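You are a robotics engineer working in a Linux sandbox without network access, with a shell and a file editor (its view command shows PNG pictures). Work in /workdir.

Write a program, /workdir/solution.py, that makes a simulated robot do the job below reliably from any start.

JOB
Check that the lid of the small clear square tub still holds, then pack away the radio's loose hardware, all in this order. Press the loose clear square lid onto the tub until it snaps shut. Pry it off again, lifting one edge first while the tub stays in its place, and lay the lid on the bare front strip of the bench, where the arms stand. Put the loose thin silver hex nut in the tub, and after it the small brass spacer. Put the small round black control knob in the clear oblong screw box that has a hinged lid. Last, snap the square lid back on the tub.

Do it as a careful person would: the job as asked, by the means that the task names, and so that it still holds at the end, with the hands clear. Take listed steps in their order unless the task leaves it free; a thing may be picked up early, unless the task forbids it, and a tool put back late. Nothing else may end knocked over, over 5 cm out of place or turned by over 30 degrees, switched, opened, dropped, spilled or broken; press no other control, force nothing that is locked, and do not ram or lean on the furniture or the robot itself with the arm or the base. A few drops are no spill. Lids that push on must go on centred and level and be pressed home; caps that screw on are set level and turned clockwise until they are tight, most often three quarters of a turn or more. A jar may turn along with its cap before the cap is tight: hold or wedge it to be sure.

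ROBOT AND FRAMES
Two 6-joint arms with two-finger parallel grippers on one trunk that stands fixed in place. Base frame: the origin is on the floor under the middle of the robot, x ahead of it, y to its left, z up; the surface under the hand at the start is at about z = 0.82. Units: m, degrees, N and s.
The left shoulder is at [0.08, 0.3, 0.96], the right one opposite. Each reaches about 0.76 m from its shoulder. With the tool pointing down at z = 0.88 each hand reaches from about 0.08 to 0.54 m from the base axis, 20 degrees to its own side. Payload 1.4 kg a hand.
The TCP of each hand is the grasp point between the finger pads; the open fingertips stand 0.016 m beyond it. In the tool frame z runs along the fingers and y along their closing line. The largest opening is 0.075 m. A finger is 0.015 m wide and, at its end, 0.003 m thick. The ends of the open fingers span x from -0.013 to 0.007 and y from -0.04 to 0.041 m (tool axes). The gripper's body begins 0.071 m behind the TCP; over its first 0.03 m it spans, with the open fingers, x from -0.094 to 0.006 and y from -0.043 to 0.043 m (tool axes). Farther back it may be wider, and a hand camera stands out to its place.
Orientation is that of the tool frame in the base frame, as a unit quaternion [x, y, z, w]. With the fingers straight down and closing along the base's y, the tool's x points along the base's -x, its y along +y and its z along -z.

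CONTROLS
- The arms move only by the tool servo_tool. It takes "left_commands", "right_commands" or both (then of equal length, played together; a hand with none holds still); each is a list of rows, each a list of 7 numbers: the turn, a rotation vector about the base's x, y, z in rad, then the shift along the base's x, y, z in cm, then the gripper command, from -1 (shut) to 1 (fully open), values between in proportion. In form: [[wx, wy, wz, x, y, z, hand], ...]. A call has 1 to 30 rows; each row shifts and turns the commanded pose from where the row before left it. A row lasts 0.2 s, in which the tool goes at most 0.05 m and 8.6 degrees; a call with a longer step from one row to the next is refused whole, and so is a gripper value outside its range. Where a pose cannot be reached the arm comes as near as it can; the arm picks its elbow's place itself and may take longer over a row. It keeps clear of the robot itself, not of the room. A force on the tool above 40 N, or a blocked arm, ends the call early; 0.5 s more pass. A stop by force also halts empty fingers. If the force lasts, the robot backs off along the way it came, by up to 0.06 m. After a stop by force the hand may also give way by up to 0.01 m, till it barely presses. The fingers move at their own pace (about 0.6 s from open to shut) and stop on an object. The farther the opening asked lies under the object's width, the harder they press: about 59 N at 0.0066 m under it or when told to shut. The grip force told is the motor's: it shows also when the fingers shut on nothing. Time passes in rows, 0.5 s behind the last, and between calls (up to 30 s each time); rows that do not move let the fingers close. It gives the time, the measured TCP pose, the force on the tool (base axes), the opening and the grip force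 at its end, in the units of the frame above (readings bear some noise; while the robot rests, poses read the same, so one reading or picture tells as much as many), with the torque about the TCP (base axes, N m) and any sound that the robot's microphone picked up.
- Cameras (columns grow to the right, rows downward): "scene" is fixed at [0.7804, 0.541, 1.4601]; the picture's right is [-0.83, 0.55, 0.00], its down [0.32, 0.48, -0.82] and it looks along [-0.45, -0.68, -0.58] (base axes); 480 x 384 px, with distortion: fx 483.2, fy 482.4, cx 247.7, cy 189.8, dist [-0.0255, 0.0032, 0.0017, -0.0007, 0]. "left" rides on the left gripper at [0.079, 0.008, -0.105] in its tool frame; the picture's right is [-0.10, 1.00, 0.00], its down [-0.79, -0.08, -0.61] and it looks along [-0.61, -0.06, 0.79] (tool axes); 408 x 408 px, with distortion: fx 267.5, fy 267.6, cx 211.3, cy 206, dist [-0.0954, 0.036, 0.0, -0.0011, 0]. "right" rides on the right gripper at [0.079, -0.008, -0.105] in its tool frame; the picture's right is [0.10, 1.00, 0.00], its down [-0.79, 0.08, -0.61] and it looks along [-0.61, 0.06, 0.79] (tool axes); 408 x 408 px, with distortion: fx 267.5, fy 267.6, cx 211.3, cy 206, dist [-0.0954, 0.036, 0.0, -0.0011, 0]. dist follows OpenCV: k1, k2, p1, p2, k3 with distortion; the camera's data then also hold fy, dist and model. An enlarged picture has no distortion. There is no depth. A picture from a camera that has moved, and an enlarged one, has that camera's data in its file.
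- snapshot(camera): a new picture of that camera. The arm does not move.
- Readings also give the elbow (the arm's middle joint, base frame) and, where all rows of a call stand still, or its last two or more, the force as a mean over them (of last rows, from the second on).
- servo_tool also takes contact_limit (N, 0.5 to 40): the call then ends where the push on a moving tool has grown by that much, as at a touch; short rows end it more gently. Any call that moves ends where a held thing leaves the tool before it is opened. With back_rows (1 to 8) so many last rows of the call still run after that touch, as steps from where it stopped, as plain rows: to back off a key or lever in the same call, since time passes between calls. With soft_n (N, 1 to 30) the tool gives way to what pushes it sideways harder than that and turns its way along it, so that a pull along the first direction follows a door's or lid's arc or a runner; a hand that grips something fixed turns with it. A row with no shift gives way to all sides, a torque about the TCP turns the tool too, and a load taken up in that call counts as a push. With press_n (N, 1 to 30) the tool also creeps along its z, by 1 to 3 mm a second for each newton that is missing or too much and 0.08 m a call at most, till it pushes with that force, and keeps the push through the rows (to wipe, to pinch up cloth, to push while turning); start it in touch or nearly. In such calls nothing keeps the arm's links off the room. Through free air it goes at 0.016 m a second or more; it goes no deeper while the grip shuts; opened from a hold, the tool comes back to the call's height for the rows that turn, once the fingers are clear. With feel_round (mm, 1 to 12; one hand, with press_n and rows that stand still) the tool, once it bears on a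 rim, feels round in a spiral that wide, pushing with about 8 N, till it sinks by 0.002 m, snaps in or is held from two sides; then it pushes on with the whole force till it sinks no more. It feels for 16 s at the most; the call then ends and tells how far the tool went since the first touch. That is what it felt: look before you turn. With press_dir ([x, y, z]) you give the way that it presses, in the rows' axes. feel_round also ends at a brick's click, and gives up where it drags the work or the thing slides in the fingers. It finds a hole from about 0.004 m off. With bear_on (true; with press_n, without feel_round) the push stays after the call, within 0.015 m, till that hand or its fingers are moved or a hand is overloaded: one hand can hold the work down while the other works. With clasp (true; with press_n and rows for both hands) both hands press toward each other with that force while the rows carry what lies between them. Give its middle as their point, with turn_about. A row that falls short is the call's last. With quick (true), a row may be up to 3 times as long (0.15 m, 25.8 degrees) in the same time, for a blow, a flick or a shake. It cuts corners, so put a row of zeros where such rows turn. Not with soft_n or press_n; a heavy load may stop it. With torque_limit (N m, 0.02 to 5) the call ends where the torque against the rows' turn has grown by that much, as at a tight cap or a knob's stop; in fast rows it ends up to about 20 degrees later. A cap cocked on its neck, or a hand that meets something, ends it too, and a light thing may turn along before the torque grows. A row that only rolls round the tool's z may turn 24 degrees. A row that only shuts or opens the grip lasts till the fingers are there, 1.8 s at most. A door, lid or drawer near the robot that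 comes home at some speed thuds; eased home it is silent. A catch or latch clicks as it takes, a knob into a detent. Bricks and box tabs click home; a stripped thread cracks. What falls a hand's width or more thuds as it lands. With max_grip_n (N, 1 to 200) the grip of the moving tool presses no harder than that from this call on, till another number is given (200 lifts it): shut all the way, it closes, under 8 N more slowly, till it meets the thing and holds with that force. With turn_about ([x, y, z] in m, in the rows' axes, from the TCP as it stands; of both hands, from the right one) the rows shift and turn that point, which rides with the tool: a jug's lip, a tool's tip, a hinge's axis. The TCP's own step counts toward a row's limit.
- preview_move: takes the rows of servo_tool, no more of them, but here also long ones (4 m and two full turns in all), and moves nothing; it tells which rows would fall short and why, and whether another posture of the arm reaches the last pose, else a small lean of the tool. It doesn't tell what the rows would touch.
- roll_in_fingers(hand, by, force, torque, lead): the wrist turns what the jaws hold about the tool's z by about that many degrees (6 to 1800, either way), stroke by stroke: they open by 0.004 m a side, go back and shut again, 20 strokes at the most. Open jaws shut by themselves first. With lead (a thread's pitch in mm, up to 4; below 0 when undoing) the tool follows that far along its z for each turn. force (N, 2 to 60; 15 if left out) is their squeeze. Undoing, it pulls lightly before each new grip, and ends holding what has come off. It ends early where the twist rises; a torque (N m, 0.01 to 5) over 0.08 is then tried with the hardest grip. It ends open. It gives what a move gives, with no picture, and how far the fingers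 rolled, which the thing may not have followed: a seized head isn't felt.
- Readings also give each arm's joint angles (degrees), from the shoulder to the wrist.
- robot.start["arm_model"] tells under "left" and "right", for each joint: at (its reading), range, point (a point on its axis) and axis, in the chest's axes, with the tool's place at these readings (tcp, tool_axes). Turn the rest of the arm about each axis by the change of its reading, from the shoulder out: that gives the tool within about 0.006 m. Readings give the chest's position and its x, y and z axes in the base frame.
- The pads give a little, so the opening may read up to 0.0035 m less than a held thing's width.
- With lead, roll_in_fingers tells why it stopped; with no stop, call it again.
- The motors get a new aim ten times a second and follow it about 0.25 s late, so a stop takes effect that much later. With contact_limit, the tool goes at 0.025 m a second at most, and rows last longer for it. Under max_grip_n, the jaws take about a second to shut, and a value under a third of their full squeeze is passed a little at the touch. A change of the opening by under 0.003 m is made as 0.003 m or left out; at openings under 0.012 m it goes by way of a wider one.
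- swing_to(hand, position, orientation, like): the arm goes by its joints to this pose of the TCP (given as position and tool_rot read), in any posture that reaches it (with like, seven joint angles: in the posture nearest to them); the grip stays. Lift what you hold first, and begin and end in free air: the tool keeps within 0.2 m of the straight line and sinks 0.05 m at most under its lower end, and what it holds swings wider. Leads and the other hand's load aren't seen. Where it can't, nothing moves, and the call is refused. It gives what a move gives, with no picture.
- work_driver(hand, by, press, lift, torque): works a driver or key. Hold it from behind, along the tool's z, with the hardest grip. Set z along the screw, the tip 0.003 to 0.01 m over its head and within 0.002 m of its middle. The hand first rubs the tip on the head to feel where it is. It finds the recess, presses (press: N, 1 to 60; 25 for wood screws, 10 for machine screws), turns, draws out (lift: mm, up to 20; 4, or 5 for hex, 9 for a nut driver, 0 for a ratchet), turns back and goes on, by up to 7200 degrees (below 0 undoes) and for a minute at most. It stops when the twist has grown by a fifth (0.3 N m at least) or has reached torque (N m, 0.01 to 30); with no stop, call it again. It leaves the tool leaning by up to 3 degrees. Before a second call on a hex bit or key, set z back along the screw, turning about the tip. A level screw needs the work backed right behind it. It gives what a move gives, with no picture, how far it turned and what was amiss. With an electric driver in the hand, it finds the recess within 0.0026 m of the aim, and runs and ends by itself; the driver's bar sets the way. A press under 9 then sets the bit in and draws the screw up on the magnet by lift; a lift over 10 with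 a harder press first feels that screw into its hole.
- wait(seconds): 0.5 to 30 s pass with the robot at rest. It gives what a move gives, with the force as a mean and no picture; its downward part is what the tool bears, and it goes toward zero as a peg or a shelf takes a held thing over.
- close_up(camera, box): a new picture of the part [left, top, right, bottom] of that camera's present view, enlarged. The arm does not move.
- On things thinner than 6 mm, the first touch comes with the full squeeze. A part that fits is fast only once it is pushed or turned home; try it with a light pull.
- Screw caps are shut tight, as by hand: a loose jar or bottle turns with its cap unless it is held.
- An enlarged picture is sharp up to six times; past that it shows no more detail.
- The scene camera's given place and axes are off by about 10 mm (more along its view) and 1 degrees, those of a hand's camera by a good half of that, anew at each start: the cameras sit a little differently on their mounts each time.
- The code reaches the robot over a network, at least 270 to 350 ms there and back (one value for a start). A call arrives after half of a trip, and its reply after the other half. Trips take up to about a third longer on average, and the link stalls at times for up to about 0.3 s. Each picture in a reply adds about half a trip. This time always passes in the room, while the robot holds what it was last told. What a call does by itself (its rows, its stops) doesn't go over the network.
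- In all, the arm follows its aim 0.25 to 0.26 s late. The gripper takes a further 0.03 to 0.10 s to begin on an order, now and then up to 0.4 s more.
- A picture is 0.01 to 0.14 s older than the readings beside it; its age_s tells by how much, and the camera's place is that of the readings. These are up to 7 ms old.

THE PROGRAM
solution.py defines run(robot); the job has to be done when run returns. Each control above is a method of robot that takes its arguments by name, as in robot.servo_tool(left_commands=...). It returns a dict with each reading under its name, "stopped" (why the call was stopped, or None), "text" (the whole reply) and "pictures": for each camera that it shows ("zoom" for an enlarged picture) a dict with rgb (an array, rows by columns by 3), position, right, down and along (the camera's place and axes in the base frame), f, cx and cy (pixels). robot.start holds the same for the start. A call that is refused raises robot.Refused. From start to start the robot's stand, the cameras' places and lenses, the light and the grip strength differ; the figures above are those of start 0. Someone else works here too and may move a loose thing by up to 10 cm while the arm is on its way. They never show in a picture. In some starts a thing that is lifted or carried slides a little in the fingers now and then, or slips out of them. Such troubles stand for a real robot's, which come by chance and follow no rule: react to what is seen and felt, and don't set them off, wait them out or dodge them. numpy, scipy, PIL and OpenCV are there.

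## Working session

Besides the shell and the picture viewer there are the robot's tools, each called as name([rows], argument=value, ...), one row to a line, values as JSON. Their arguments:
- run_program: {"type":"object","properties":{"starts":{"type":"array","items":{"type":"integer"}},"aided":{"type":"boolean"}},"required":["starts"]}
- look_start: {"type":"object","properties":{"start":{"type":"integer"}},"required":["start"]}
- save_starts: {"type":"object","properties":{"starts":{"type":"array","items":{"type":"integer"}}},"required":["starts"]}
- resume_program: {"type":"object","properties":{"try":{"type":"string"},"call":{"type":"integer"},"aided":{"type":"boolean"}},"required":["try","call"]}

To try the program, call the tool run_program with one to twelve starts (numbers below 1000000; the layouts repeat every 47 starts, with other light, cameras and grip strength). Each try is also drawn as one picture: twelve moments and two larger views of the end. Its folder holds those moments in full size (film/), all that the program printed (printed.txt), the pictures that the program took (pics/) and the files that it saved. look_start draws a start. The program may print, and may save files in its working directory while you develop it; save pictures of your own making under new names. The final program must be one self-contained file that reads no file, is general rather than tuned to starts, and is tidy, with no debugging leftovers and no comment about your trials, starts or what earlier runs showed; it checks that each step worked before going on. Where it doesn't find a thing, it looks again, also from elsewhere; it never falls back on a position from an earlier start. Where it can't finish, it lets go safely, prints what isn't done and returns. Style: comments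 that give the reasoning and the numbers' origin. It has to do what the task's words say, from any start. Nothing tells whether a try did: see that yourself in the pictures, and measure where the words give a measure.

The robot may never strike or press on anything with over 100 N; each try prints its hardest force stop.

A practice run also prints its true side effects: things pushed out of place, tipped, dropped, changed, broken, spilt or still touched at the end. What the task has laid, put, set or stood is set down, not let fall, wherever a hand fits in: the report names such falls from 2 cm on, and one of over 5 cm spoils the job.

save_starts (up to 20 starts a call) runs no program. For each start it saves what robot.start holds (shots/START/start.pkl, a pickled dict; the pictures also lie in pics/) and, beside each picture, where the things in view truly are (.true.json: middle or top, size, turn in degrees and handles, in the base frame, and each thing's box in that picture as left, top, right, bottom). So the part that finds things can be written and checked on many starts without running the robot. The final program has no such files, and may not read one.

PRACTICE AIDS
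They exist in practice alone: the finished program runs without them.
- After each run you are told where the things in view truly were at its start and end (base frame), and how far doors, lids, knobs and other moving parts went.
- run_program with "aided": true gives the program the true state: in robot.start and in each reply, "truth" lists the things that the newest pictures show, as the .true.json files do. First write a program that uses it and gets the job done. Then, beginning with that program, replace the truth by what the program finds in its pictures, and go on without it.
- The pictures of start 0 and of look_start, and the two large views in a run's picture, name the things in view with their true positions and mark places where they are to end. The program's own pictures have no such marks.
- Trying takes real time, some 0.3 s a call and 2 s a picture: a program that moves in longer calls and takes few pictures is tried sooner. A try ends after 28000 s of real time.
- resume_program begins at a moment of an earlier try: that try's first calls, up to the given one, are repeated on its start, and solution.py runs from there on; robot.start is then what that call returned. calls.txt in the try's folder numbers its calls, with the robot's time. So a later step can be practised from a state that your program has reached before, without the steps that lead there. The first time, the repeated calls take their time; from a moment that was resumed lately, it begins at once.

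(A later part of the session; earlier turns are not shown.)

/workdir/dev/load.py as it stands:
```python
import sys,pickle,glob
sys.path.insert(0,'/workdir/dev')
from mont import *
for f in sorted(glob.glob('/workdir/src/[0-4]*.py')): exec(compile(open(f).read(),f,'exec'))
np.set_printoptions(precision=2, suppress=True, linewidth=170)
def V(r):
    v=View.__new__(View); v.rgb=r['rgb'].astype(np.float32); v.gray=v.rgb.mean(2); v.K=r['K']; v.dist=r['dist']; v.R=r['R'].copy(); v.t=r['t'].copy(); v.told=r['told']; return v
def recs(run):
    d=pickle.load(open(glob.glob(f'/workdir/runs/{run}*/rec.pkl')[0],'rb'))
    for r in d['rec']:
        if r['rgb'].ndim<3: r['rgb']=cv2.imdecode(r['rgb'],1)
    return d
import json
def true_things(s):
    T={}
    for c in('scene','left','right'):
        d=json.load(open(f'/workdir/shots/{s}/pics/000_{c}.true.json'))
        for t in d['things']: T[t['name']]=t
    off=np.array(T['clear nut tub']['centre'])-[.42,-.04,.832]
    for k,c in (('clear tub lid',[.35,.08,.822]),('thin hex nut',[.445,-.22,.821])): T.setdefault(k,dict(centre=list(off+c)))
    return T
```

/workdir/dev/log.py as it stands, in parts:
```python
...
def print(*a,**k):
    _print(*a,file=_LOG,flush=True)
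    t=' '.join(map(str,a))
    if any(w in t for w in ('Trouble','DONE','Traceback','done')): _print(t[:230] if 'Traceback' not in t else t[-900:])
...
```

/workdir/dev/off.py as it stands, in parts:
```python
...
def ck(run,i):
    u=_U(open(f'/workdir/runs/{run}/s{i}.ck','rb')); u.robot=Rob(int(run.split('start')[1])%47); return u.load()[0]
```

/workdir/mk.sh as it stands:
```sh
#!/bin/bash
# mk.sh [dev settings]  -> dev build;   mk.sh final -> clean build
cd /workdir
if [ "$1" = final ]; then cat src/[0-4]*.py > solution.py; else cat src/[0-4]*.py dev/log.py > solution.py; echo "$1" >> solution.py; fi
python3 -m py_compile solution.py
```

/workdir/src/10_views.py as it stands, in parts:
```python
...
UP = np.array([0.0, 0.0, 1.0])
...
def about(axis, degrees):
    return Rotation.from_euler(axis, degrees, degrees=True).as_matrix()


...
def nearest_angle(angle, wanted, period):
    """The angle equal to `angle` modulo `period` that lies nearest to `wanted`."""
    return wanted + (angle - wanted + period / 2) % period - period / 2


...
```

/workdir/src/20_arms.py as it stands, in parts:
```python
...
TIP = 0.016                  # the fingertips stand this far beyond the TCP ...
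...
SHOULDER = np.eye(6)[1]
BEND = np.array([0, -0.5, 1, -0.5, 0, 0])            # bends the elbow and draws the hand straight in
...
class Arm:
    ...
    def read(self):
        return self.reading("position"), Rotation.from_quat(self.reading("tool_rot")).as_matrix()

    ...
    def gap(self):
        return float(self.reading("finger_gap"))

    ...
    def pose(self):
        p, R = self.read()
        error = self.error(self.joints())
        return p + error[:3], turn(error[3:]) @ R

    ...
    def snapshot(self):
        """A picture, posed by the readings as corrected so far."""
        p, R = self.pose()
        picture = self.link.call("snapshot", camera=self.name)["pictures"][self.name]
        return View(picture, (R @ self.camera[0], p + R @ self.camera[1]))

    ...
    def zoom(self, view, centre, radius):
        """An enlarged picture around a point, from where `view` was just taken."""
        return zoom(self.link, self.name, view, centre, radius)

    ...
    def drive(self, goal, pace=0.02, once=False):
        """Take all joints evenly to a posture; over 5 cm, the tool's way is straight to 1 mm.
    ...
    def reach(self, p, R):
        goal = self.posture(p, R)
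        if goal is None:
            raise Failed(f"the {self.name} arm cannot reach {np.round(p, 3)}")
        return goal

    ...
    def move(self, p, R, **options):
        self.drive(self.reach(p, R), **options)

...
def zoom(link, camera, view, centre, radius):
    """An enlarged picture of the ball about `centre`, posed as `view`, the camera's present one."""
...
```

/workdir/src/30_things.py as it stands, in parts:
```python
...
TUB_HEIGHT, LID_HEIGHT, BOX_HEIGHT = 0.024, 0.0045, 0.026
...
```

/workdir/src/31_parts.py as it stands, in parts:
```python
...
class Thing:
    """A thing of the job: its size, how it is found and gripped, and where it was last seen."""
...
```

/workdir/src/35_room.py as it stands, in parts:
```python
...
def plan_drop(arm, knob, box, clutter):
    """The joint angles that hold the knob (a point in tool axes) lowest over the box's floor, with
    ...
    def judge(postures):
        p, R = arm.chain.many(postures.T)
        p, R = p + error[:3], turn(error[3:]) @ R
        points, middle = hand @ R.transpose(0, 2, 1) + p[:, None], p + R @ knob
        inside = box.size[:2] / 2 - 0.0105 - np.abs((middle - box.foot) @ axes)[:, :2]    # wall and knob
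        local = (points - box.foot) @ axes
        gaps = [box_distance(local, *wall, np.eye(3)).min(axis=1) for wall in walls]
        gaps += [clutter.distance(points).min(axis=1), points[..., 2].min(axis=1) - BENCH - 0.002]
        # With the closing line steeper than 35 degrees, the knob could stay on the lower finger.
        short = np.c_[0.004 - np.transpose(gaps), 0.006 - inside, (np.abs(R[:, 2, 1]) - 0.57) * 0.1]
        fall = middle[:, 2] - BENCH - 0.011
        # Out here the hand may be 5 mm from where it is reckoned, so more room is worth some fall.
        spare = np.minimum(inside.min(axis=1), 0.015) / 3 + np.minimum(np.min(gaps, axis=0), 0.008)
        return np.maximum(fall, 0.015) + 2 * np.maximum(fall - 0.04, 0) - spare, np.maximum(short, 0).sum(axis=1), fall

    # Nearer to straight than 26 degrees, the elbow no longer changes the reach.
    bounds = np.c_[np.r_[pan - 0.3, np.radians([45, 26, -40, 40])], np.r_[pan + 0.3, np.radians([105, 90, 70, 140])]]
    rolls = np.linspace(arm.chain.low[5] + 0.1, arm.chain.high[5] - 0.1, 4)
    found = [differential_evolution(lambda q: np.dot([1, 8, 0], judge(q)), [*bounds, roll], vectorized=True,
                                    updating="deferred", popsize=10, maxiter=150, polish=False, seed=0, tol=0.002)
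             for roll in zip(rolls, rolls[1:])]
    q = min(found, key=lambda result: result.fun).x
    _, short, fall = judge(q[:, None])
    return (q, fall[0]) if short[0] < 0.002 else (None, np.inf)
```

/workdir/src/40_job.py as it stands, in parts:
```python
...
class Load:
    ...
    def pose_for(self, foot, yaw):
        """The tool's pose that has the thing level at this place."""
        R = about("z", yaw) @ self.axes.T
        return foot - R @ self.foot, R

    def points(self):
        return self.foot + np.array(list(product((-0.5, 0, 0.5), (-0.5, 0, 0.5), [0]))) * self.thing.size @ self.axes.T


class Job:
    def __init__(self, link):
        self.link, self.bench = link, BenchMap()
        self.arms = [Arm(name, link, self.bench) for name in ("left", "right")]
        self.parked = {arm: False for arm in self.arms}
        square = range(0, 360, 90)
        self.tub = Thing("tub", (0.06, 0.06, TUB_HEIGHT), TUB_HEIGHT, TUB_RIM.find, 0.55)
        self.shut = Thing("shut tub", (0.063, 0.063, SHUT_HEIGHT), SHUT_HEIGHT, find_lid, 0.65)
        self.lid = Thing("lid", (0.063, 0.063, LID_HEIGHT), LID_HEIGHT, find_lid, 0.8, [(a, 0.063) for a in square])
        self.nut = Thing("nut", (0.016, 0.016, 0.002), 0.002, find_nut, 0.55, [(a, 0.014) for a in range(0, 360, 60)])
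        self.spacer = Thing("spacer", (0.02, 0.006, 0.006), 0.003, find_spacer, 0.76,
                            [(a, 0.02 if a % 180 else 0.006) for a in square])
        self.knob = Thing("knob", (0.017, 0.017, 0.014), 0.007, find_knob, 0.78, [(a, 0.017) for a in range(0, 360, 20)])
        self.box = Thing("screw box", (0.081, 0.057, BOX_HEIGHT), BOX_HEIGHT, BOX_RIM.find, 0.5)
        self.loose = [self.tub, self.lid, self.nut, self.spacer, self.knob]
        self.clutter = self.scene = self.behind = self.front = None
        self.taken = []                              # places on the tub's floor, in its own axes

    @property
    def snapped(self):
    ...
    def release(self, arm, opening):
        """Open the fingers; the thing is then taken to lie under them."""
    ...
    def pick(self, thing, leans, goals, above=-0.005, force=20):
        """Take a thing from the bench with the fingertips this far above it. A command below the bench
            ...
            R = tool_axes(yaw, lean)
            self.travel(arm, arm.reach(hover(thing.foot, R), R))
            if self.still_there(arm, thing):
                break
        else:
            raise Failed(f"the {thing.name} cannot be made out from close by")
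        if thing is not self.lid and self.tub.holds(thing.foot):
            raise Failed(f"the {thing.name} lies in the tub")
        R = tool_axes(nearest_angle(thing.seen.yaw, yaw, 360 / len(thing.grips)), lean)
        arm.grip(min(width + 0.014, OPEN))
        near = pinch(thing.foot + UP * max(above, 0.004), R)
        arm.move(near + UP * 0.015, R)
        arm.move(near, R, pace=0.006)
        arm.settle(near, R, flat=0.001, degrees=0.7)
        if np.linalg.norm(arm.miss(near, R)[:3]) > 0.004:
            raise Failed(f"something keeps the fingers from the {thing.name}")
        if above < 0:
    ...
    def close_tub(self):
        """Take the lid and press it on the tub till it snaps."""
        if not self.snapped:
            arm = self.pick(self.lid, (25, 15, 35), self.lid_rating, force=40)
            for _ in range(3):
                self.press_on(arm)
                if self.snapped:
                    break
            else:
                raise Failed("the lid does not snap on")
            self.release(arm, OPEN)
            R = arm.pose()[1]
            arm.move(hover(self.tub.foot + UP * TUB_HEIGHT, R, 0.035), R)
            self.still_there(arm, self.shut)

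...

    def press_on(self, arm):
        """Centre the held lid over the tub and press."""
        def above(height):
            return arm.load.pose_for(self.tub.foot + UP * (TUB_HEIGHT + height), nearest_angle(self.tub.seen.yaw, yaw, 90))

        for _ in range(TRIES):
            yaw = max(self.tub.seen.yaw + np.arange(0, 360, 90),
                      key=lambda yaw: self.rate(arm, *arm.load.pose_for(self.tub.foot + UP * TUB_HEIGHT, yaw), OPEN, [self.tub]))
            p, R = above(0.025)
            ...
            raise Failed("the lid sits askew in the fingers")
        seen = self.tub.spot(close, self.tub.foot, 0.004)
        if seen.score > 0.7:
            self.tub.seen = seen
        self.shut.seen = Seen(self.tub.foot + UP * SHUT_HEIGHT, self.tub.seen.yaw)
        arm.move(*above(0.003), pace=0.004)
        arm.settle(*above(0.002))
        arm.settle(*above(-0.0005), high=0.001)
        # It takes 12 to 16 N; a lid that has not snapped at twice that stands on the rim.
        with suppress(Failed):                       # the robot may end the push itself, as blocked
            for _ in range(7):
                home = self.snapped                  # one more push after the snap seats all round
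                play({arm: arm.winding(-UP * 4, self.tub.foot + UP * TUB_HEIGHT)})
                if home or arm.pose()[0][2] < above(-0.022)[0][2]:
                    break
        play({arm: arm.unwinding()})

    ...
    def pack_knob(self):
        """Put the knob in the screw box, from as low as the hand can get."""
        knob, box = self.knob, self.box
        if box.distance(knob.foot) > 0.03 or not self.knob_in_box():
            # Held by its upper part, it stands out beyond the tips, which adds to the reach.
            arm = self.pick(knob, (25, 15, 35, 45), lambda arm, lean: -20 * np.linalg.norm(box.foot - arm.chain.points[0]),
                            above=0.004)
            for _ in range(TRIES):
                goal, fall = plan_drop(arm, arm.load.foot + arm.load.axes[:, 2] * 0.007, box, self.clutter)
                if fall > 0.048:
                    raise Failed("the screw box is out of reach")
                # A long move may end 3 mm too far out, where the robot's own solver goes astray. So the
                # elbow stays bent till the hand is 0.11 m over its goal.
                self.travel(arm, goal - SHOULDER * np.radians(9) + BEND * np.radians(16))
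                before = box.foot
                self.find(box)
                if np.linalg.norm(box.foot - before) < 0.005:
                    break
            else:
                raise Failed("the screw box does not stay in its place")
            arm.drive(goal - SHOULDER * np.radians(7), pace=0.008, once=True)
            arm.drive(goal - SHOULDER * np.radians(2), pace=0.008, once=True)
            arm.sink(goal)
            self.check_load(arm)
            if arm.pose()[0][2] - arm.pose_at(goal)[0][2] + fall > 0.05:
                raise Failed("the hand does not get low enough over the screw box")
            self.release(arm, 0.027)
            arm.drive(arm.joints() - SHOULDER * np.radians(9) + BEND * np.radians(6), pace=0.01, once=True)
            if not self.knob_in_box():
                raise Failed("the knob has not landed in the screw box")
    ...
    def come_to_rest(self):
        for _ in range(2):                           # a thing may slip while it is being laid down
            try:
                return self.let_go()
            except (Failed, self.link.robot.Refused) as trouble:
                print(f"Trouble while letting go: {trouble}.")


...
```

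```bash
cd /workdir && for s in 10 13 15 17 18 19; do echo "== $s"; awk '/STEP 6/,0' runs/033_start$s/log.txt | grep -E "push|HEARD|STOPPED|lid in hand|settle" | cut -c1-150 | tail -14; done | head -90
```

```text
== 10
   #208 354s settle r True [ 0.5  0.5 -0.7] [0.4 0.4 0.2]
   #217 365s lid in hand moved [ 0.4 -0.1 -0.6] [0.3 0.  0.3] est [377.4 -92.5 856.3] [true [376. -92. 858.] y177.0 t0 z[0.856, 0.861]]
   #218 370s settle r True [0.2 0.2 0.8] [ 0.1  0.1 -0.1]
   #220 372s settle r True [-0.1 -0.4  0.8] [-0.   0.2  0.1]
   #221 373s push r [372.6 -96.  857.7] h87 l24 tip20.6 F[-0.3 -0.1  4.5] T[ 1.  -0.3  0.4] g62.2 
   #222 375s push r [371.9 -97.4 856.6] h87 l24 tip19.6 F[-2.1 -1.7  9.3] T[ 0.   0.5 -0.1] g62.2 
   #223 376s HEARD snap
   #223 376s push r [371.7 -97.4 855. ] h87 l24 tip18.0 F[ 0.4  0.7 11.8] T[0.  0.  0.2] g62.2 
   #224 378s push r [371.2 -98.5 854.5] h87 l24 tip17.4 F[-0.1  0.6 15.9] T[ 0.2 -0.3 -0.1] g62.2 
   #225 380s push r [374.2 -96.3 857.4] h87 l25 tip20.4 F[ 4.7  3.2 -0.9] T[-1.   0.8 -1. ] g62.2 [true [374. -95. 832.] y-93.0 t0 z[0.82, 0.844]] [tr
== 13
== 15
   #222 414s settle r True [ 0.3  0.1 -0.2] [-0.2  0.2 -0.4]
   #231 425s lid in hand moved [ 0.1 -0.  -0.2] [ 0.3 -0.4  0.4] est [369.3 -90.3 854.4] [true [373. -92. 857.] y-93.0 t0 z[0.854, 0.859]]
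   #236 432s settle r True [-0.4 -0.2 -0.6] [-0.2  0.1  0.2]
   #240 436s settle r True [0.3 0.2 0.3] [ 0.  -0.1  0. ]
   #241 438s push r [368.1 -94.3 858. ] h87 l25 tip20.9 F[-1.6 -0.5  5.2] T[ 0.6  0.5 -0.4] g62.1 
   #242 439s push r [367.3 -94.1 857.1] h87 l25 tip20.0 F[-0.6 -0.5  7.5] T[0.1 0.1 0.7] g62.1 
   #243 441s push r [366.9 -94.5 856.4] h87 l25 tip19.4 F[ 1.7  0.2 11.1] T[ 0.5  1.  -0.1] g62.1 
   #244 442s HEARD snap
   #244 442s push r [365.7 -95.2 854.6] h87 l25 tip17.6 F[-0.1  0.3 14.1] T[1.3 0.1 0.3] g62.1 
   #245 444s push r [364.9 -95.2 854.2] h87 l25 tip17.1 F[ 1.1  0.2 17.5] T[ 0.9 -0.3  0. ] g62.1 
   #246 446s push r [368.  -93.4 857.6] h87 l25 tip20.6 F[-0.5 -0.5  1.1] T[ 0.  -0.1  0.4] g62.1 [true [372. -94. 832.] y-93.0 t0 z[0.82, 0.844]] [tr
== 17
   #225 401s settle l True [-0.9 -0.9 -1. ] [ 0.1 -0.2 -0.3]
   #234 412s lid in hand moved [ 0.8  0.1 -0.5] [ 0.1 -0.4 -0.7] est [420.1   9.9 851.9] [true [418.  11. 854.] y-91.0 t1 z[0.851, 0.857]]
   #235 415s settle l True [-0.2 -0.1  1.1] [-0.1 -0.  -0.1]
   #239 419s settle l True [-0.1  0.2  0.4] [-0. -0. -0.]
   #240 420s push l [422.7  13.4 858.2] h-91 l25 tip21.2 F[-2.6  1.8  4.5] T[-1.2 -0.4  0.3] g62.3 
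   #241 422s push l [420.7  14.4 855.3] h-91 l24 tip18.2 F[-3.7  2.5  6.8] T[-1.1 -0.9 -0.1] g62.3 
   #242 424s HEARD snap
   #242 424s push l [419.7  14.7 853.3] h-91 l24 tip16.2 F[-4.   2.3  9.8] T[-2.5 -1.  -0.2] g62.3 
   #243 425s push l [419.4  15.6 852.6] h-91 l24 tip15.6 F[-2.3  1.4 14.1] T[-2.3 -1.   0. ] g62.3 
   #244 427s push l [421.9  13.5 856.5] h-91 l25 tip19.5 F[0.3 0.1 0.7] T[-0.3  0.5  0.2] g62.3 [true [420.  13. 832.] y-91.0 t0 z[0.82, 0.845]] [true
== 18
   #245 417s push r [460.7 -45.3 852. ] h0 l24 tip15.0 F[-0.6 -0.9 20.2] T[-4.1  0.4  0.2] g62.3 
   #246 419s push r [459.9 -45.9 850.9] h1 l24 tip13.8 F[ 3.2  3.8 24.8] T[-5.4  0.9 -0.1] g62.3 
   #247 420s push r [458.3 -46.6 845.6] h1 l23 tip8.5 F[ 4.3  3.2 27.7] T[-5.1 -0.2  0.8] g62.3 
   #248 422s push r [465.3 -44.1 859.3] h0 l25 tip22.2 F[1.  1.5 2. ] T[-1.3  0.4  0.8] g62.3 [true [472. -45. 832.] y-91.0 t0 z[0.82, 0.844]] [true [
   #257 429s lid in hand moved [-0.1 -0.   0.1] [-0.3  0.1 -0. ] est [468.  -47.4 852.2] [true [474. -47. 854.] y180.0 t1 z[0.851, 0.857]]
   #261 435s settle r True [0.1 0.4 0.8] [-0.1 -0.2 -0.2]
   #263 437s settle r True [-0.3  0.2 -0.1] [-0.  -0.2 -0.1]
   #264 438s push r [461.6 -46.2 856.2] h-0 l25 tip19.1 F[2.2 1.1 3.6] T[-0.1 -0.3  0.2] g62.3 
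   #265 440s push r [461.1 -46.8 855.1] h-0 l24 tip18.0 F[1.6 0.8 8.3] T[ 0.1 -0.3 -0.5] g62.3 
   #266 441s push r [459.7 -45.7 854. ] h-0 l24 tip17.0 F[ 2.1  1.4 11.5] T[0.  0.2 0.1] g62.3 
   #267 443s HEARD snap
   #267 443s push r [458.6 -47.3 852.1] h-0 l24 tip15.1 F[ 2.8  1.  15.8] T[-0.2  0.1  0.3] g62.3 
   #268 444s push r [457.4 -46.8 850.8] h0 l23 tip13.7 F[ 1.1 -0.2 19. ] T[-0.1 -0.1  0.5] g62.3 
   #269 446s push r [462.2 -46.1 856.3] h-0 l25 tip19.3 F[-5.9 -4.9 -1.2] T[ 0.4 -0.4  0.4] g62.3 [true [470. -45. 832.] y-90.0 t0 z[0.82, 0.845]] [tr
== 19
   #227 413s settle r True [-0.7 -0.7  0.7] [ 0.1 -0.1  0.1]
   #236 424s lid in hand moved [-1.  -0.   0.9] [ 0.1 -0.6  0.1] est [427.7 -47.1 852.5] [true [424. -43. 855.] y-94.0 t1 z[0.852, 0.858]]
   #239 431s settle r True [-0.  -0.3  0.8] [-0.1  0.   0.1]
   #242 434s settle r True [-0.1 -0.3 -0.4] [0.1 0.  0. ]
   #243 436s push r [427.  -55.  857.5] h86 l24 tip20.5 F[-2.5 -2.6  3.6] T[ 0.7  0.2 -0.5] g62.1 
   #244 437s push r [427.3 -55.6 857.2] h86 l24 tip20.2 F[3.3 1.9 8.6] T[0.8 0.8 0. ] g62.1 
   #245 439s HEARD snap
   #245 439s push r [426.8 -55.6 855.3] h86 l24 tip18.3 F[-5.  -2.9 10.7] T[ 1.7 -0.2  0.9] g62.1 
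   #246 440s push r [427.1 -56.6 855. ] h86 l24 tip18.0 F[ 1.4  0.5 16. ] T[0.9 0.  0.3] g62.1 
   #247 442s push r [427.4 -53.7 857.1] h86 l24 tip20.0 F[-6.1 -3.  -0.4] T[ 1.2 -0.3  0.4] g62.1 [true [424. -47. 832.] y-95.0 t0 z[0.82, 0.844]] [tr
```

```bash
cd /workdir && for s in 10 18 17; do echo "== $s"; awk '/STEP 5/,/STEP 6/' runs/033_start$s/log.txt | grep -vE "see |settle|FIND" | cut -c1-230 | tail -16; done; cat dev/off.py
```

```text
== 10
#170 280s === STEP 5 put the knob in the screw box real 601
   #170 280s grip plan knob right (20, 35, 0.017)
   #173 295s at r [498.4  94.5 881.9] h20 l35 tip45.4 miss [-1.4  0.8  0.4] [ 0.2  0.  -0. ]
   #176 300s grip 31 gap 31.4 r [498.   98.2 880.1] h20 l35 tip43.6 F [-3.  -2.5 -0.8]
   #186 312s grip 0 gap 16.8 r [487.6  91.4 839.7] h20 l36 tip3.2 F [-1.2 -1.9 -0.1]
   #186 312s drop plan right [ 3.8  0.  12.9] ('fall 15', array([682. , -74.8, 847.8]), array([ 16.8,  71.2,  27. ,  39.8,  68.5, -37.9]))
   #188 322s move r 1 [ 185.3 -171.    83.6] miss [ 3.3 -1.5  6. ] F [4.9 2.1 2.7]
   #188 322s at r [674.9 -82.1 961.7] h57 l53 tip127.7 miss [ 3.3 -1.5  6. ] [ 0.5 -0.7  0. ]
   #192 329s sink [ -2.1  -1.7 -13.5] [-0.6  1.7 -0.4] q [ 16.8  74.3  23.1  42.4  68.7 -37.7] slack [ 0.  -2.   4.3 -2.2  0.4  0.1]
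   #193 329s release knob est [679.6 -76.7 834.1] [true [675. -76. 834.] y-52.0 t12 z[0.825, 0.844]]
   #194 331s grip 27 gap 26.7 r [674.8 -80.  849.7] h58 l43 tip14.1 F [-8.8 -3.1 -0.4]
#197 339s === STEP 6 snap the lid back on the tub real 706
== 18
#185 314s === STEP 5 put the knob in the screw box real 643
   #185 314s grip plan knob left (340, 25, 0.017)
   #187 322s move l 1 [119.8 176.1   2.8] miss [2.4 1.3 5.3] F [-7.7  2.2 -0.8]
   #187 322s at l [597.3 137.3 887.3] h-20 l26 tip50.3 miss [2.4 1.3 5.3] [-0.5 -1.1  0.1]
   #190 327s grip 31 gap 30.6 l [595.6 137.7 888.8] h-20 l26 tip51.7 F [-7.8  2.9 -1.3]
   #192 329s move l 2 [-14.1   3.6 -32.7] miss [ 0.9 -0.3  4. ] F [ 2.4 -0.5 -1.1]
   #195 335s grip 0 gap 16.9 l [581.2 142.  839.5] h-20 l25 tip2.4 F [-0.6 -0.7  1.2]
   #195 335s drop plan left [ 1.3  0.  13.1] ('fall 33', array([750.6,   4.8, 859.5]), array([22.2, 79.4, 26.2,  6.9, 96.2, 45.5]))
   #197 344s at l [731.   10.7 979.8] h-3 l75 tip151.2 miss [-1.5 -0.6  2.1] [-0.2 -0.2 -0. ]
   #203 355s sink [3.2 0.6 0.4] [-0.4 -0.9  0.7] q [22.1 80.  25.9  5.8 96.8 45.8] slack [ 0.2  0.9 -0.3  1.7 -0.3 -0.1]
   #204 355s release knob est [753.9   5.5 860.1] [true [757.   8. 862.] y-63.0 t49 z[0.849, 0.875]]
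   #205 357s grip 27 gap 26.6 l [742.3   9.2 865.8] h4 l67 tip35.2 F [-6.1  3.1  1.5]
#208 366s === STEP 6 snap the lid back on the tub real 742
== 17
#198 340s === STEP 5 put the knob in the screw box real 710
   #198 340s grip plan knob left (0, 25, 0.017)
   #200 348s at l [551.5 190.4 880.5] h0 l25 tip43.5 miss [ 0.8  0.3 -1.5] [-0.2 -0.4  0.3]
   #203 354s grip 31 gap 30.4 l [550.7 189.2 882. ] h-0 l25 tip45.0 F [-1.8  1.1  0. ]
   #207 361s grip 0 gap 16.4 l [535.9 189.1 839.3] h0 l25 tip2.2 F [-5.3  1.5  1. ]
   #207 361s drop plan left [ 1.4 -0.  12.9] ('fall 15', array([725.8,  47.4, 846. ]), array([19.6, 75.8, 26.2, 21.9, 83.2, -1.2]))
   #209 370s at l [713.2  52.6 962.7] h-27 l65 tip130.4 miss [ 0.9 -0.9  3.1] [ 0.  -0.4 -0.2]
   #213 378s sink [-2.3 -0.1  1.7] [-0.   0.3  0.1] q [19.6 74.6 28.1 21.5 83.2 -1. ] slack [ 0.   0.8 -0.6  0.1  0.2  0. ]
   #214 378s release knob est [723.5  47.3 847.6] [true [722.  47. 849.] y-117.0 t31 z[0.838, 0.859]]
   #215 380s grip 27 gap 26.6 l [714.8  52.2 852.4] h-26 l55 tip18.3 F [ 4.2 -1.1  0.3]
#218 388s === STEP 6 snap the lid back on the tub real 788
exec(open('/workdir/dev/load.py').read())
class Rob:
    class Refused(Exception): pass
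    def __init__(s,n): s.start=pickle.load(open(f'/workdir/shots/{n}/start.pkl','rb'))
class _U(pickle.Unpickler):
    def persistent_load(s,k): return s.robot if k=='robot' else s.robot.start if k=='readings' else globals()[k[2:]]
def ck(run,i):
    u=_U(open(f'/workdir/runs/{run}/s{i}.ck','rb')); u.robot=Rob(int(run.split('start')[1])%47); return u.load()[0]
```

```bash
cd /workdir && python3 - <<'E'
import re
p='src/35_room.py'; s=open(p).read()
s=s.replace("""        spare = np.minimum(inside.min(axis=1), 0.015) / 3 + np.minimum(np.min(gaps, axis=0), 0.008)
""","""        spare = np.minimum(inside.min(axis=1), 0.015) / 3 + np.minimum(np.min(gaps, axis=0), 0.008)
        spare += np.minimum(postures[2], np.radians(42)) * EL[1]     # and so is an elbow that can still steer
""").replace("[45, 26, -40, 40]","[45, EL[0], -40, 40]")
open('/tmp/35_try.py','w').write(s)
E
cat > /tmp/t.py <<'E'
exec(open('/workdir/dev/off.py').read())
exec(open('/tmp/35_try.py').read().split('def plan_drop')[1].join(['def plan_drop','']))
import time
for run in sys.argv[1:]:
    j=ck(run,5)
    for arm in j.arms:
        for EL in ((26,0),(30,0.03),(33,0.03)):
            t=time.time(); q,f=plan_drop(arm,np.array([.0014,0,.013]),j.box,j.clutter)
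            print(run,arm.name,EL,'fall %.0f'%(f*1e3),None if q is None else np.degrees(q).round(0),'%.1fs'%(time.time()-t))
E
(python3 /tmp/t.py 033_start10 033_start18 > /tmp/a.txt &  python3 /tmp/t.py 033_start17 033_start19 > /tmp/b.txt; wait); cat /tmp/a.txt /tmp/b.txt
```

```text
033_start10 left (26, 0) fall 15 [29. 75. 26. 23. 88.  3.] 5.8s
033_start10 left (30, 0.03) fall 16 [29. 68. 42. 13. 88.  1.] 6.1s
033_start10 left (33, 0.03) fall 15 [29. 68. 42. 13. 87. -0.] 6.0s
033_start10 right (26, 0) fall 15 [20. 72. 26. 40. 90. 38.] 6.7s
033_start10 right (30, 0.03) fall 15 [ 18.  64.  42.  28.  74. -38.] 6.7s
033_start10 right (33, 0.03) fall 15 [ 18.  65.  42.  29.  74. -37.] 6.3s
033_start18 left (26, 0) fall 32 [22. 79. 26.  8. 98. 46.] 6.6s
033_start18 left (30, 0.03) fall 35 [22. 77. 30.  4. 97. 46.] 6.2s
033_start18 left (33, 0.03) fall 37 [23. 76. 33.  2. 98. 46.] 6.1s
033_start18 right (26, 0) fall 38 [20. 79. 26.  5. 94. 35.] 6.2s
033_start18 right (30, 0.03) fall 40 [20. 77. 31.  1. 94. 37.] 6.4s
033_start18 right (33, 0.03) fall 41 [19. 76. 33. -1. 94. 37.] 5.8s
033_start17 left (26, 0) fall 15 [20. 76. 26. 22. 83. -1.] 5.8s
033_start17 left (30, 0.03) fall 15 [21. 68. 42. 12. 88. -0.] 6.0s
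033_start17 left (33, 0.03) fall 15 [20. 68. 42. 12. 87.  1.] 6.1s
033_start17 right (26, 0) fall 31 [ 24.  78.  26.  15.  75. -39.] 6.1s
033_start17 right (30, 0.03) fall 35 [ 24.  74.  36.   7.  76. -40.] 6.1s
033_start17 right (33, 0.03) fall 35 [ 24.  74.  35.   8.  76. -40.] 5.9s
033_start19 left (26, 0) fall 16 [24. 76. 26. 18. 88.  2.] 6.0s
033_start19 left (30, 0.03) fall 22 [ 21.  70.  42.   6.  68. -45.] 5.9s
033_start19 left (33, 0.03) fall 21 [ 21.  70.  42.   6.  68. -46.] 6.4s
033_start19 right (26, 0) fall 26 [ 19.  77.  26.  22.  68. -46.] 6.5s
033_start19 right (30, 0.03) fall 29 [ 19.  69.  42.  11.  71. -44.] 6.0s
033_start19 right (33, 0.03) fall 29 [ 19.  69.  42.  11.  71. -44.] 6.1s
```

```bash
cd /workdir && cp -r src /tmp/src_033 && python3 - <<'E'
def sub(p,*pairs):
    s=open(p).read()
    for a,b in pairs:
        assert s.count(a)==1,(p,a,s.count(a))
        s=s.replace(a,b)
    open(p,'w').write(s)
sub('src/35_room.py',
("""        # Out here the hand may be 5 mm from where it is reckoned, so more room is worth some fall.
        spare = np.minimum(inside.min(axis=1), 0.015) / 3 + np.minimum(np.min(gaps, axis=0), 0.008)
""","""        # Out here the hand may be 5 mm from where it is reckoned, so more room is worth some fall.
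        # So is a bent elbow: 0.5 mm for each degree.
        spare = np.minimum(inside.min(axis=1), 0.015) / 3 + np.minimum(np.min(gaps, axis=0), 0.008)
        spare += 0.03 * np.minimum(postures[2], np.radians(42))
"""),
("""    # Nearer to straight than 26 degrees, the elbow no longer changes the reach.
""","""    # With the elbow under 22 degrees, the robot's own solver goes astray; 30 leave room for slack.
"""),("[45, 26, -40, 40]","[45, 30, -40, 40]"))
sub('src/40_job.py',
("""        self.nut = Thing("nut", (0.016, 0.016, 0.002), 0.002, find_nut, 0.55, [(a, 0.014) for a in range(0, 360, 60)])
""","""        # The nut sits steadily with two corners to the pads. Taken otherwise, it turns so and may tip.
        self.nut = Thing("nut", (0.016, 0.016, 0.002), 0.002, find_nut, 0.55, [(a, 0.014) for a in range(30, 360, 60)])
"""),
("nearest_angle(thing.seen.yaw, yaw, 360 / len(thing.grips))","nearest_angle(thing.seen.yaw + angle, yaw, 360 / len(thing.grips))"),
("""        self.taken = []                              # places on the tub's floor, in its own axes
""","""        self.taken = []                              # places on the tub's floor, in its own axes
        self.misses = 0                              # presses in a row that have not snapped the lid on
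"""),
("""                self.press_on(arm)
                if self.snapped:
""","""                # Two misses point to an error of sight, which would repeat: then try 1 mm aside, all round.
                self.press_on(arm, about("z", 135 * self.misses)[:, 0] * 0.001 * (self.misses > 1))
                self.misses = 0 if self.snapped else self.misses + 1
                if self.snapped:
"""),
("def press_on(self, arm):","def press_on(self, arm, aside):"),
("""            return arm.load.pose_for(self.tub.foot + UP * (TUB_HEIGHT + height), nearest_angle(self.tub.seen.yaw, yaw, 90))
""","""            return arm.load.pose_for(self.tub.foot + aside + UP * (TUB_HEIGHT + height),
                                     nearest_angle(self.tub.seen.yaw, yaw, 90))
"""),
("""        # It takes 12 to 16 N; a lid that has not snapped at twice that stands on the rim.""","""        # It takes 11 to 16 N; a lid that has not snapped at 24 N stands on the rim."""),
("for _ in range(7):\n                home","for _ in range(6):\n                home"),
("""            arm = self.pick(knob, (25, 15, 35, 45), lambda arm, lean: -20 * np.linalg.norm(box.foot - arm.chain.points[0]),
                            above=0.004)
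""","""            # If only the wrong hand reaches the knob, it lays it on the front strip for the other one.
            falls = {arm: plan_drop(arm, np.array([0.002, 0, 0.013]), box, self.clutter)[1] for arm in self.arms}
            arm = self.pick(knob, (25, 15, 35, 45), lambda arm, lean: -20 * min(falls[arm], 0.2), above=0.004)
"""),
("""            arm.drive(goal - SHOULDER * np.radians(7), pace=0.008, once=True)
""","""            arm.drive(goal - SHOULDER * np.radians(7) + BEND * np.radians(5), pace=0.008, once=True)
"""))
E
cat > /tmp/exp.py <<'E'
SKIP=(1,2,4,5,6)
def pack(self,part):
    for lean,force in [(10,20),(0,20),(20,20),(30,20),(10,10),(20,10),(10,40),(20,40),(10,20)]:
        out=[]
        try:
            arm=self.pick(part,(lean,),lambda a,l:0 if a.name=='right' else -np.inf,force=force); g=arm.gap()
            p,R=arm.pose()
            def pk():
                v=arm.snapshot(); pp,RR=arm.pose(); t=TRUTH['thin hex nut']; out.append(f"rel{(np.array(t['centre'])-pp)*1e3} y{t['yaw']:.0f} t{t['tilt']} g{arm.gap()*1e3:.1f}"); return v,pp+RR@[0,0,TIP]
            pk()
            arm.move(p+UP*.02,R,pace=.015)
            arm.move(p+[-.08,.05,.02],R,pace=.03); arm.move(p+UP*.02,R,pace=.03); v,c=pk(); arm.zoom(v,c,.02)
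            arm.move(p+UP*.002,R,pace=.006,once=True); self.release(arm,.028); arm.move(p+UP*.045,R)
            print('NUT',lean,force,' | '.join(out))
        except Failed as e:
            print('NUT',lean,force,'FAIL',str(e)[:70],' | '.join(out)); self.come_to_rest()
Job.pack=pack
E
./mk.sh "$(cat /tmp/exp.py)"
```

```text
(no output)
```

run_program(starts=[19,13], aided=true)

```text
start 19: the program ran to its end; ended at 356 s after 220 calls; force stops 0; side effects: none; picture: runs/035_start19/film.png
truly, at the start (base frame, m): clear nut tub middle [0.42, -0.04, 0.832], turned -90.0 degrees; thin hex nut middle [0.445, -0.22, 0.821], turned -90.0 degrees; brass spacer middle [0.465, 0.08, 0.823], turned -90.0 degrees; spare control knob middle [0.54, 0.14, 0.827], turned -90.0 degrees; clear screw box middle [0.723, -0.014, 0.834], turned -72.0 degrees; tester's sliding jaw middle [0.584, 0.286, 0.842], slid to -0.0 (shut 0.0, open 0.006); black AA cell middle [0.555, 0.41, 0.829], turned 2.0 degrees; purple AA cell middle [0.555, 0.43, 0.829], turned 0.0 degrees; cell tester middle [0.599, 0.32, 0.833], turned -90.0 degrees; orange AA cell middle [0.555, 0.45, 0.829], turned -2.0 degrees; blue cell tray middle [0.555, 0.46, 0.827], turned -90.0 degrees; red AA cell middle [0.555, 0.47, 0.829], turned 2.0 degrees; battery pack middle [0.605, -0.207, 0.829], turned -89.0 degrees; clear tub lid middle [0.35, 0.08, 0.822], turned -90.0 degrees; back cover middle [0.61, -0.216, 0.824], turned -89.0 degrees; blue AA cell middle [0.555, 0.49, 0.829], turned 0.0 degrees
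truly, at the end (base frame, m): clear nut tub middle [0.42, -0.04, 0.832], turned -90.0 degrees; thin hex nut middle [0.441, -0.213, 0.821], turned -86.0 degrees; brass spacer middle [0.465, 0.08, 0.823], turned -90.0 degrees; spare control knob middle [0.54, 0.14, 0.827], turned -90.0 degrees; clear screw box middle [0.723, -0.014, 0.834], turned -72.0 degrees; black AA cell middle [0.555, 0.41, 0.829], turned 2.0 degrees; purple AA cell middle [0.555, 0.43, 0.829], turned 0.0 degrees; orange AA cell middle [0.555, 0.45, 0.829], turned -2.0 degrees; blue cell tray middle [0.555, 0.46, 0.827], turned -90.0 degrees; red AA cell middle [0.555, 0.47, 0.829], turned 2.0 degrees; clear tub lid middle [0.35, 0.08, 0.822], turned -90.0 degrees; blue AA cell middle [0.555, 0.49, 0.829], turned 0.0 degrees; tester's sliding jaw middle [0.584, 0.286, 0.842], slid to -0.0 (shut 0.0, open 0.006); green AA cell middle [0.555, 0.51, 0.829], turned -2.0 degrees; cell tester middle [0.599, 0.32, 0.833], turned -90.0 degrees; battery pack middle [0.605, -0.207, 0.829], turned -89.0 degrees
truly, parts that move: tester's sliding jaw slides from 0 (shut) to 6 (open) mm: -0 at the start, -0 to -0 on the way, -0 at the end
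#220 356s ALL DONE real 506

start 13: the program ran to its end; ended at 354 s after 221 calls; force stops 0; side effects: none; picture: runs/035_start13/film.png
truly, at the start (base frame, m): clear nut tub middle [0.47, -0.04, 0.832], turned -90.0 degrees; brass spacer middle [0.515, 0.08, 0.823], turned -90.0 degrees; spare control knob middle [0.59, 0.14, 0.827], turned -90.0 degrees; clear screw box middle [0.773, -0.014, 0.834], turned -72.0 degrees; clear tub lid middle [0.4, 0.08, 0.822], turned -90.0 degrees; cell tester middle [0.649, 0.32, 0.833], turned -90.0 degrees; blue cell tray middle [0.605, 0.46, 0.827], turned -90.0 degrees; battery pack middle [0.655, -0.207, 0.829], turned -89.0 degrees; back cover middle [0.66, -0.216, 0.824], turned -89.0 degrees; blue AA cell middle [0.605, 0.49, 0.829], turned 0.0 degrees; green AA cell middle [0.605, 0.51, 0.829], turned -2.0 degrees; precision screwdriver middle [0.735, -0.316, 0.825], turned -131.0 degrees; small hex driver middle [0.743, -0.372, 0.826], turned -154.0 degrees; green filter board middle [0.65, -0.53, 0.826], turned -82.0 degrees; open radio middle [0.66, -0.044, 0.845], turned -90.0 degrees; silicone work mat middle [0.718, -0.108, 0.822], turned -87.0 degrees
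truly, at the end (base frame, m): clear nut tub middle [0.47, -0.04, 0.832], turned -90.0 degrees; thin hex nut middle [0.492, -0.226, 0.821], turned -89.0 degrees; brass spacer middle [0.515, 0.08, 0.823], turned -90.0 degrees; spare control knob middle [0.59, 0.14, 0.827], turned -90.0 degrees; clear screw box middle [0.773, -0.014, 0.834], turned -72.0 degrees; clear tub lid middle [0.4, 0.08, 0.822], turned -90.0 degrees; black AA cell middle [0.605, 0.41, 0.829], turned 2.0 degrees; purple AA cell middle [0.605, 0.43, 0.829], turned 0.0 degrees; orange AA cell middle [0.605, 0.45, 0.829], turned -2.0 degrees; blue cell tray middle [0.605, 0.46, 0.827], turned -90.0 degrees; red AA cell middle [0.605, 0.47, 0.829], turned 2.0 degrees; blue AA cell middle [0.605, 0.49, 0.829], turned 0.0 degrees; tester's sliding jaw middle [0.634, 0.286, 0.842], slid to -0.0 (shut 0.0, open 0.006); green AA cell middle [0.605, 0.51, 0.829], turned -2.0 degrees; cell tester middle [0.649, 0.32, 0.833], turned -90.0 degrees; battery pack middle [0.655, -0.207, 0.829], turned -89.0 degrees
truly, parts that move: tester's sliding jaw slides from 0 (shut) to 6 (open) mm: -0 at the start, -0 to -0 on the way, -0 at the end
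#221 353s ALL DONE real 468
```

```bash
cd /workdir && grep -hE "NUT" runs/035_start19/log.txt runs/035_start13/log.txt | cut -c1-200
```

```text
NUT 10 20 rel[ -7.3   5.  -14.7] y-89 t0 g13.0 | rel[ -7.    4.2 -14.6] y-89 t0 g13.0
NUT 0 20 rel[ -7.7   2.3 -13.4] y-90 t0 g13.0 | rel[ -7.2   5.  -13.1] y-89 t0 g13.0
NUT 20 20 rel[ -6.4   3.9 -15.4] y-89 t0 g12.7 | rel[ -5.9   4.9 -15.4] y-89 t0 g12.7
NUT 30 20 rel[ -5.1   4.6 -14.9] y-89 t0 g12.7 | rel[ -5.1   4.8 -14.8] y-89 t0 g12.7
NUT 10 10 rel[ -8.9   2.8 -15.1] y-88 t0 g13.0 | rel[ -8.4   3.  -14.9] y-88 t0 g13.0
NUT 20 10 rel[ -4.2   3.2 -15.2] y-87 t1 g13.0 | rel[ -5.1   3.8 -15.3] y-87 t1 g13.0
NUT 10 40 rel[ -6.4   3.3 -13.8] y-86 t1 g12.7 | rel[ -6.6   4.4 -14.8] y-86 t1 g12.7
NUT 20 40 rel[ -5.3   1.4 -15.3] y-85 t0 g12.5 | rel[ -5.7   3.4 -15.6] y-86 t0 g12.5
NUT 10 20 rel[ -8.4   4.5 -15.4] y-86 t1 g13.0 | rel[ -8.4   4.9 -15.4] y-86 t1 g13.0
NUT 10 20 rel[-17.9  -3.4 -15. ] y-91 t0 g12.9 | rel[-17.7  -4.1 -16.8] y-91 t1 g12.9
NUT 0 20 rel[-16.6  -2.  -13. ] y-91 t0 g13.3 | rel[-16.   -1.6 -13.4] y-92 t0 g13.3
NUT 20 20 rel[-13.2  -0.8 -14.9] y-90 t0 g12.9 | rel[-13.9  -0.7 -14.3] y-90 t0 g12.9
NUT 30 20 rel[-10.6  -1.  -15. ] y-89 t0 g12.9 | rel[-10.4  -0.4 -14.9] y-89 t0 g12.9
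NUT 10 10 FAIL no hand can take the nut and bring it to its place 
NUT 20 10 rel[-12.6  -2.9 -15.1] y-89 t0 g13.3 | rel[-13.1  -1.6 -15.1] y-89 t0 g13.3
NUT 10 40 FAIL no hand can take the nut and bring it to its place 
NUT 20 40 rel[-11.   -2.6 -15.9] y-88 t0 g12.6 | rel[-11.4  -2.6 -14.7] y-89 t0 g12.6
NUT 10 20 rel[-13.9  -1.4 -13.3] y-89 t0 g12.9 | rel[-13.7  -1.2 -13.2] y-89 t1 g12.9
```

```bash
cd /workdir && ./mk.sh ""
```

```text
(no output)
```

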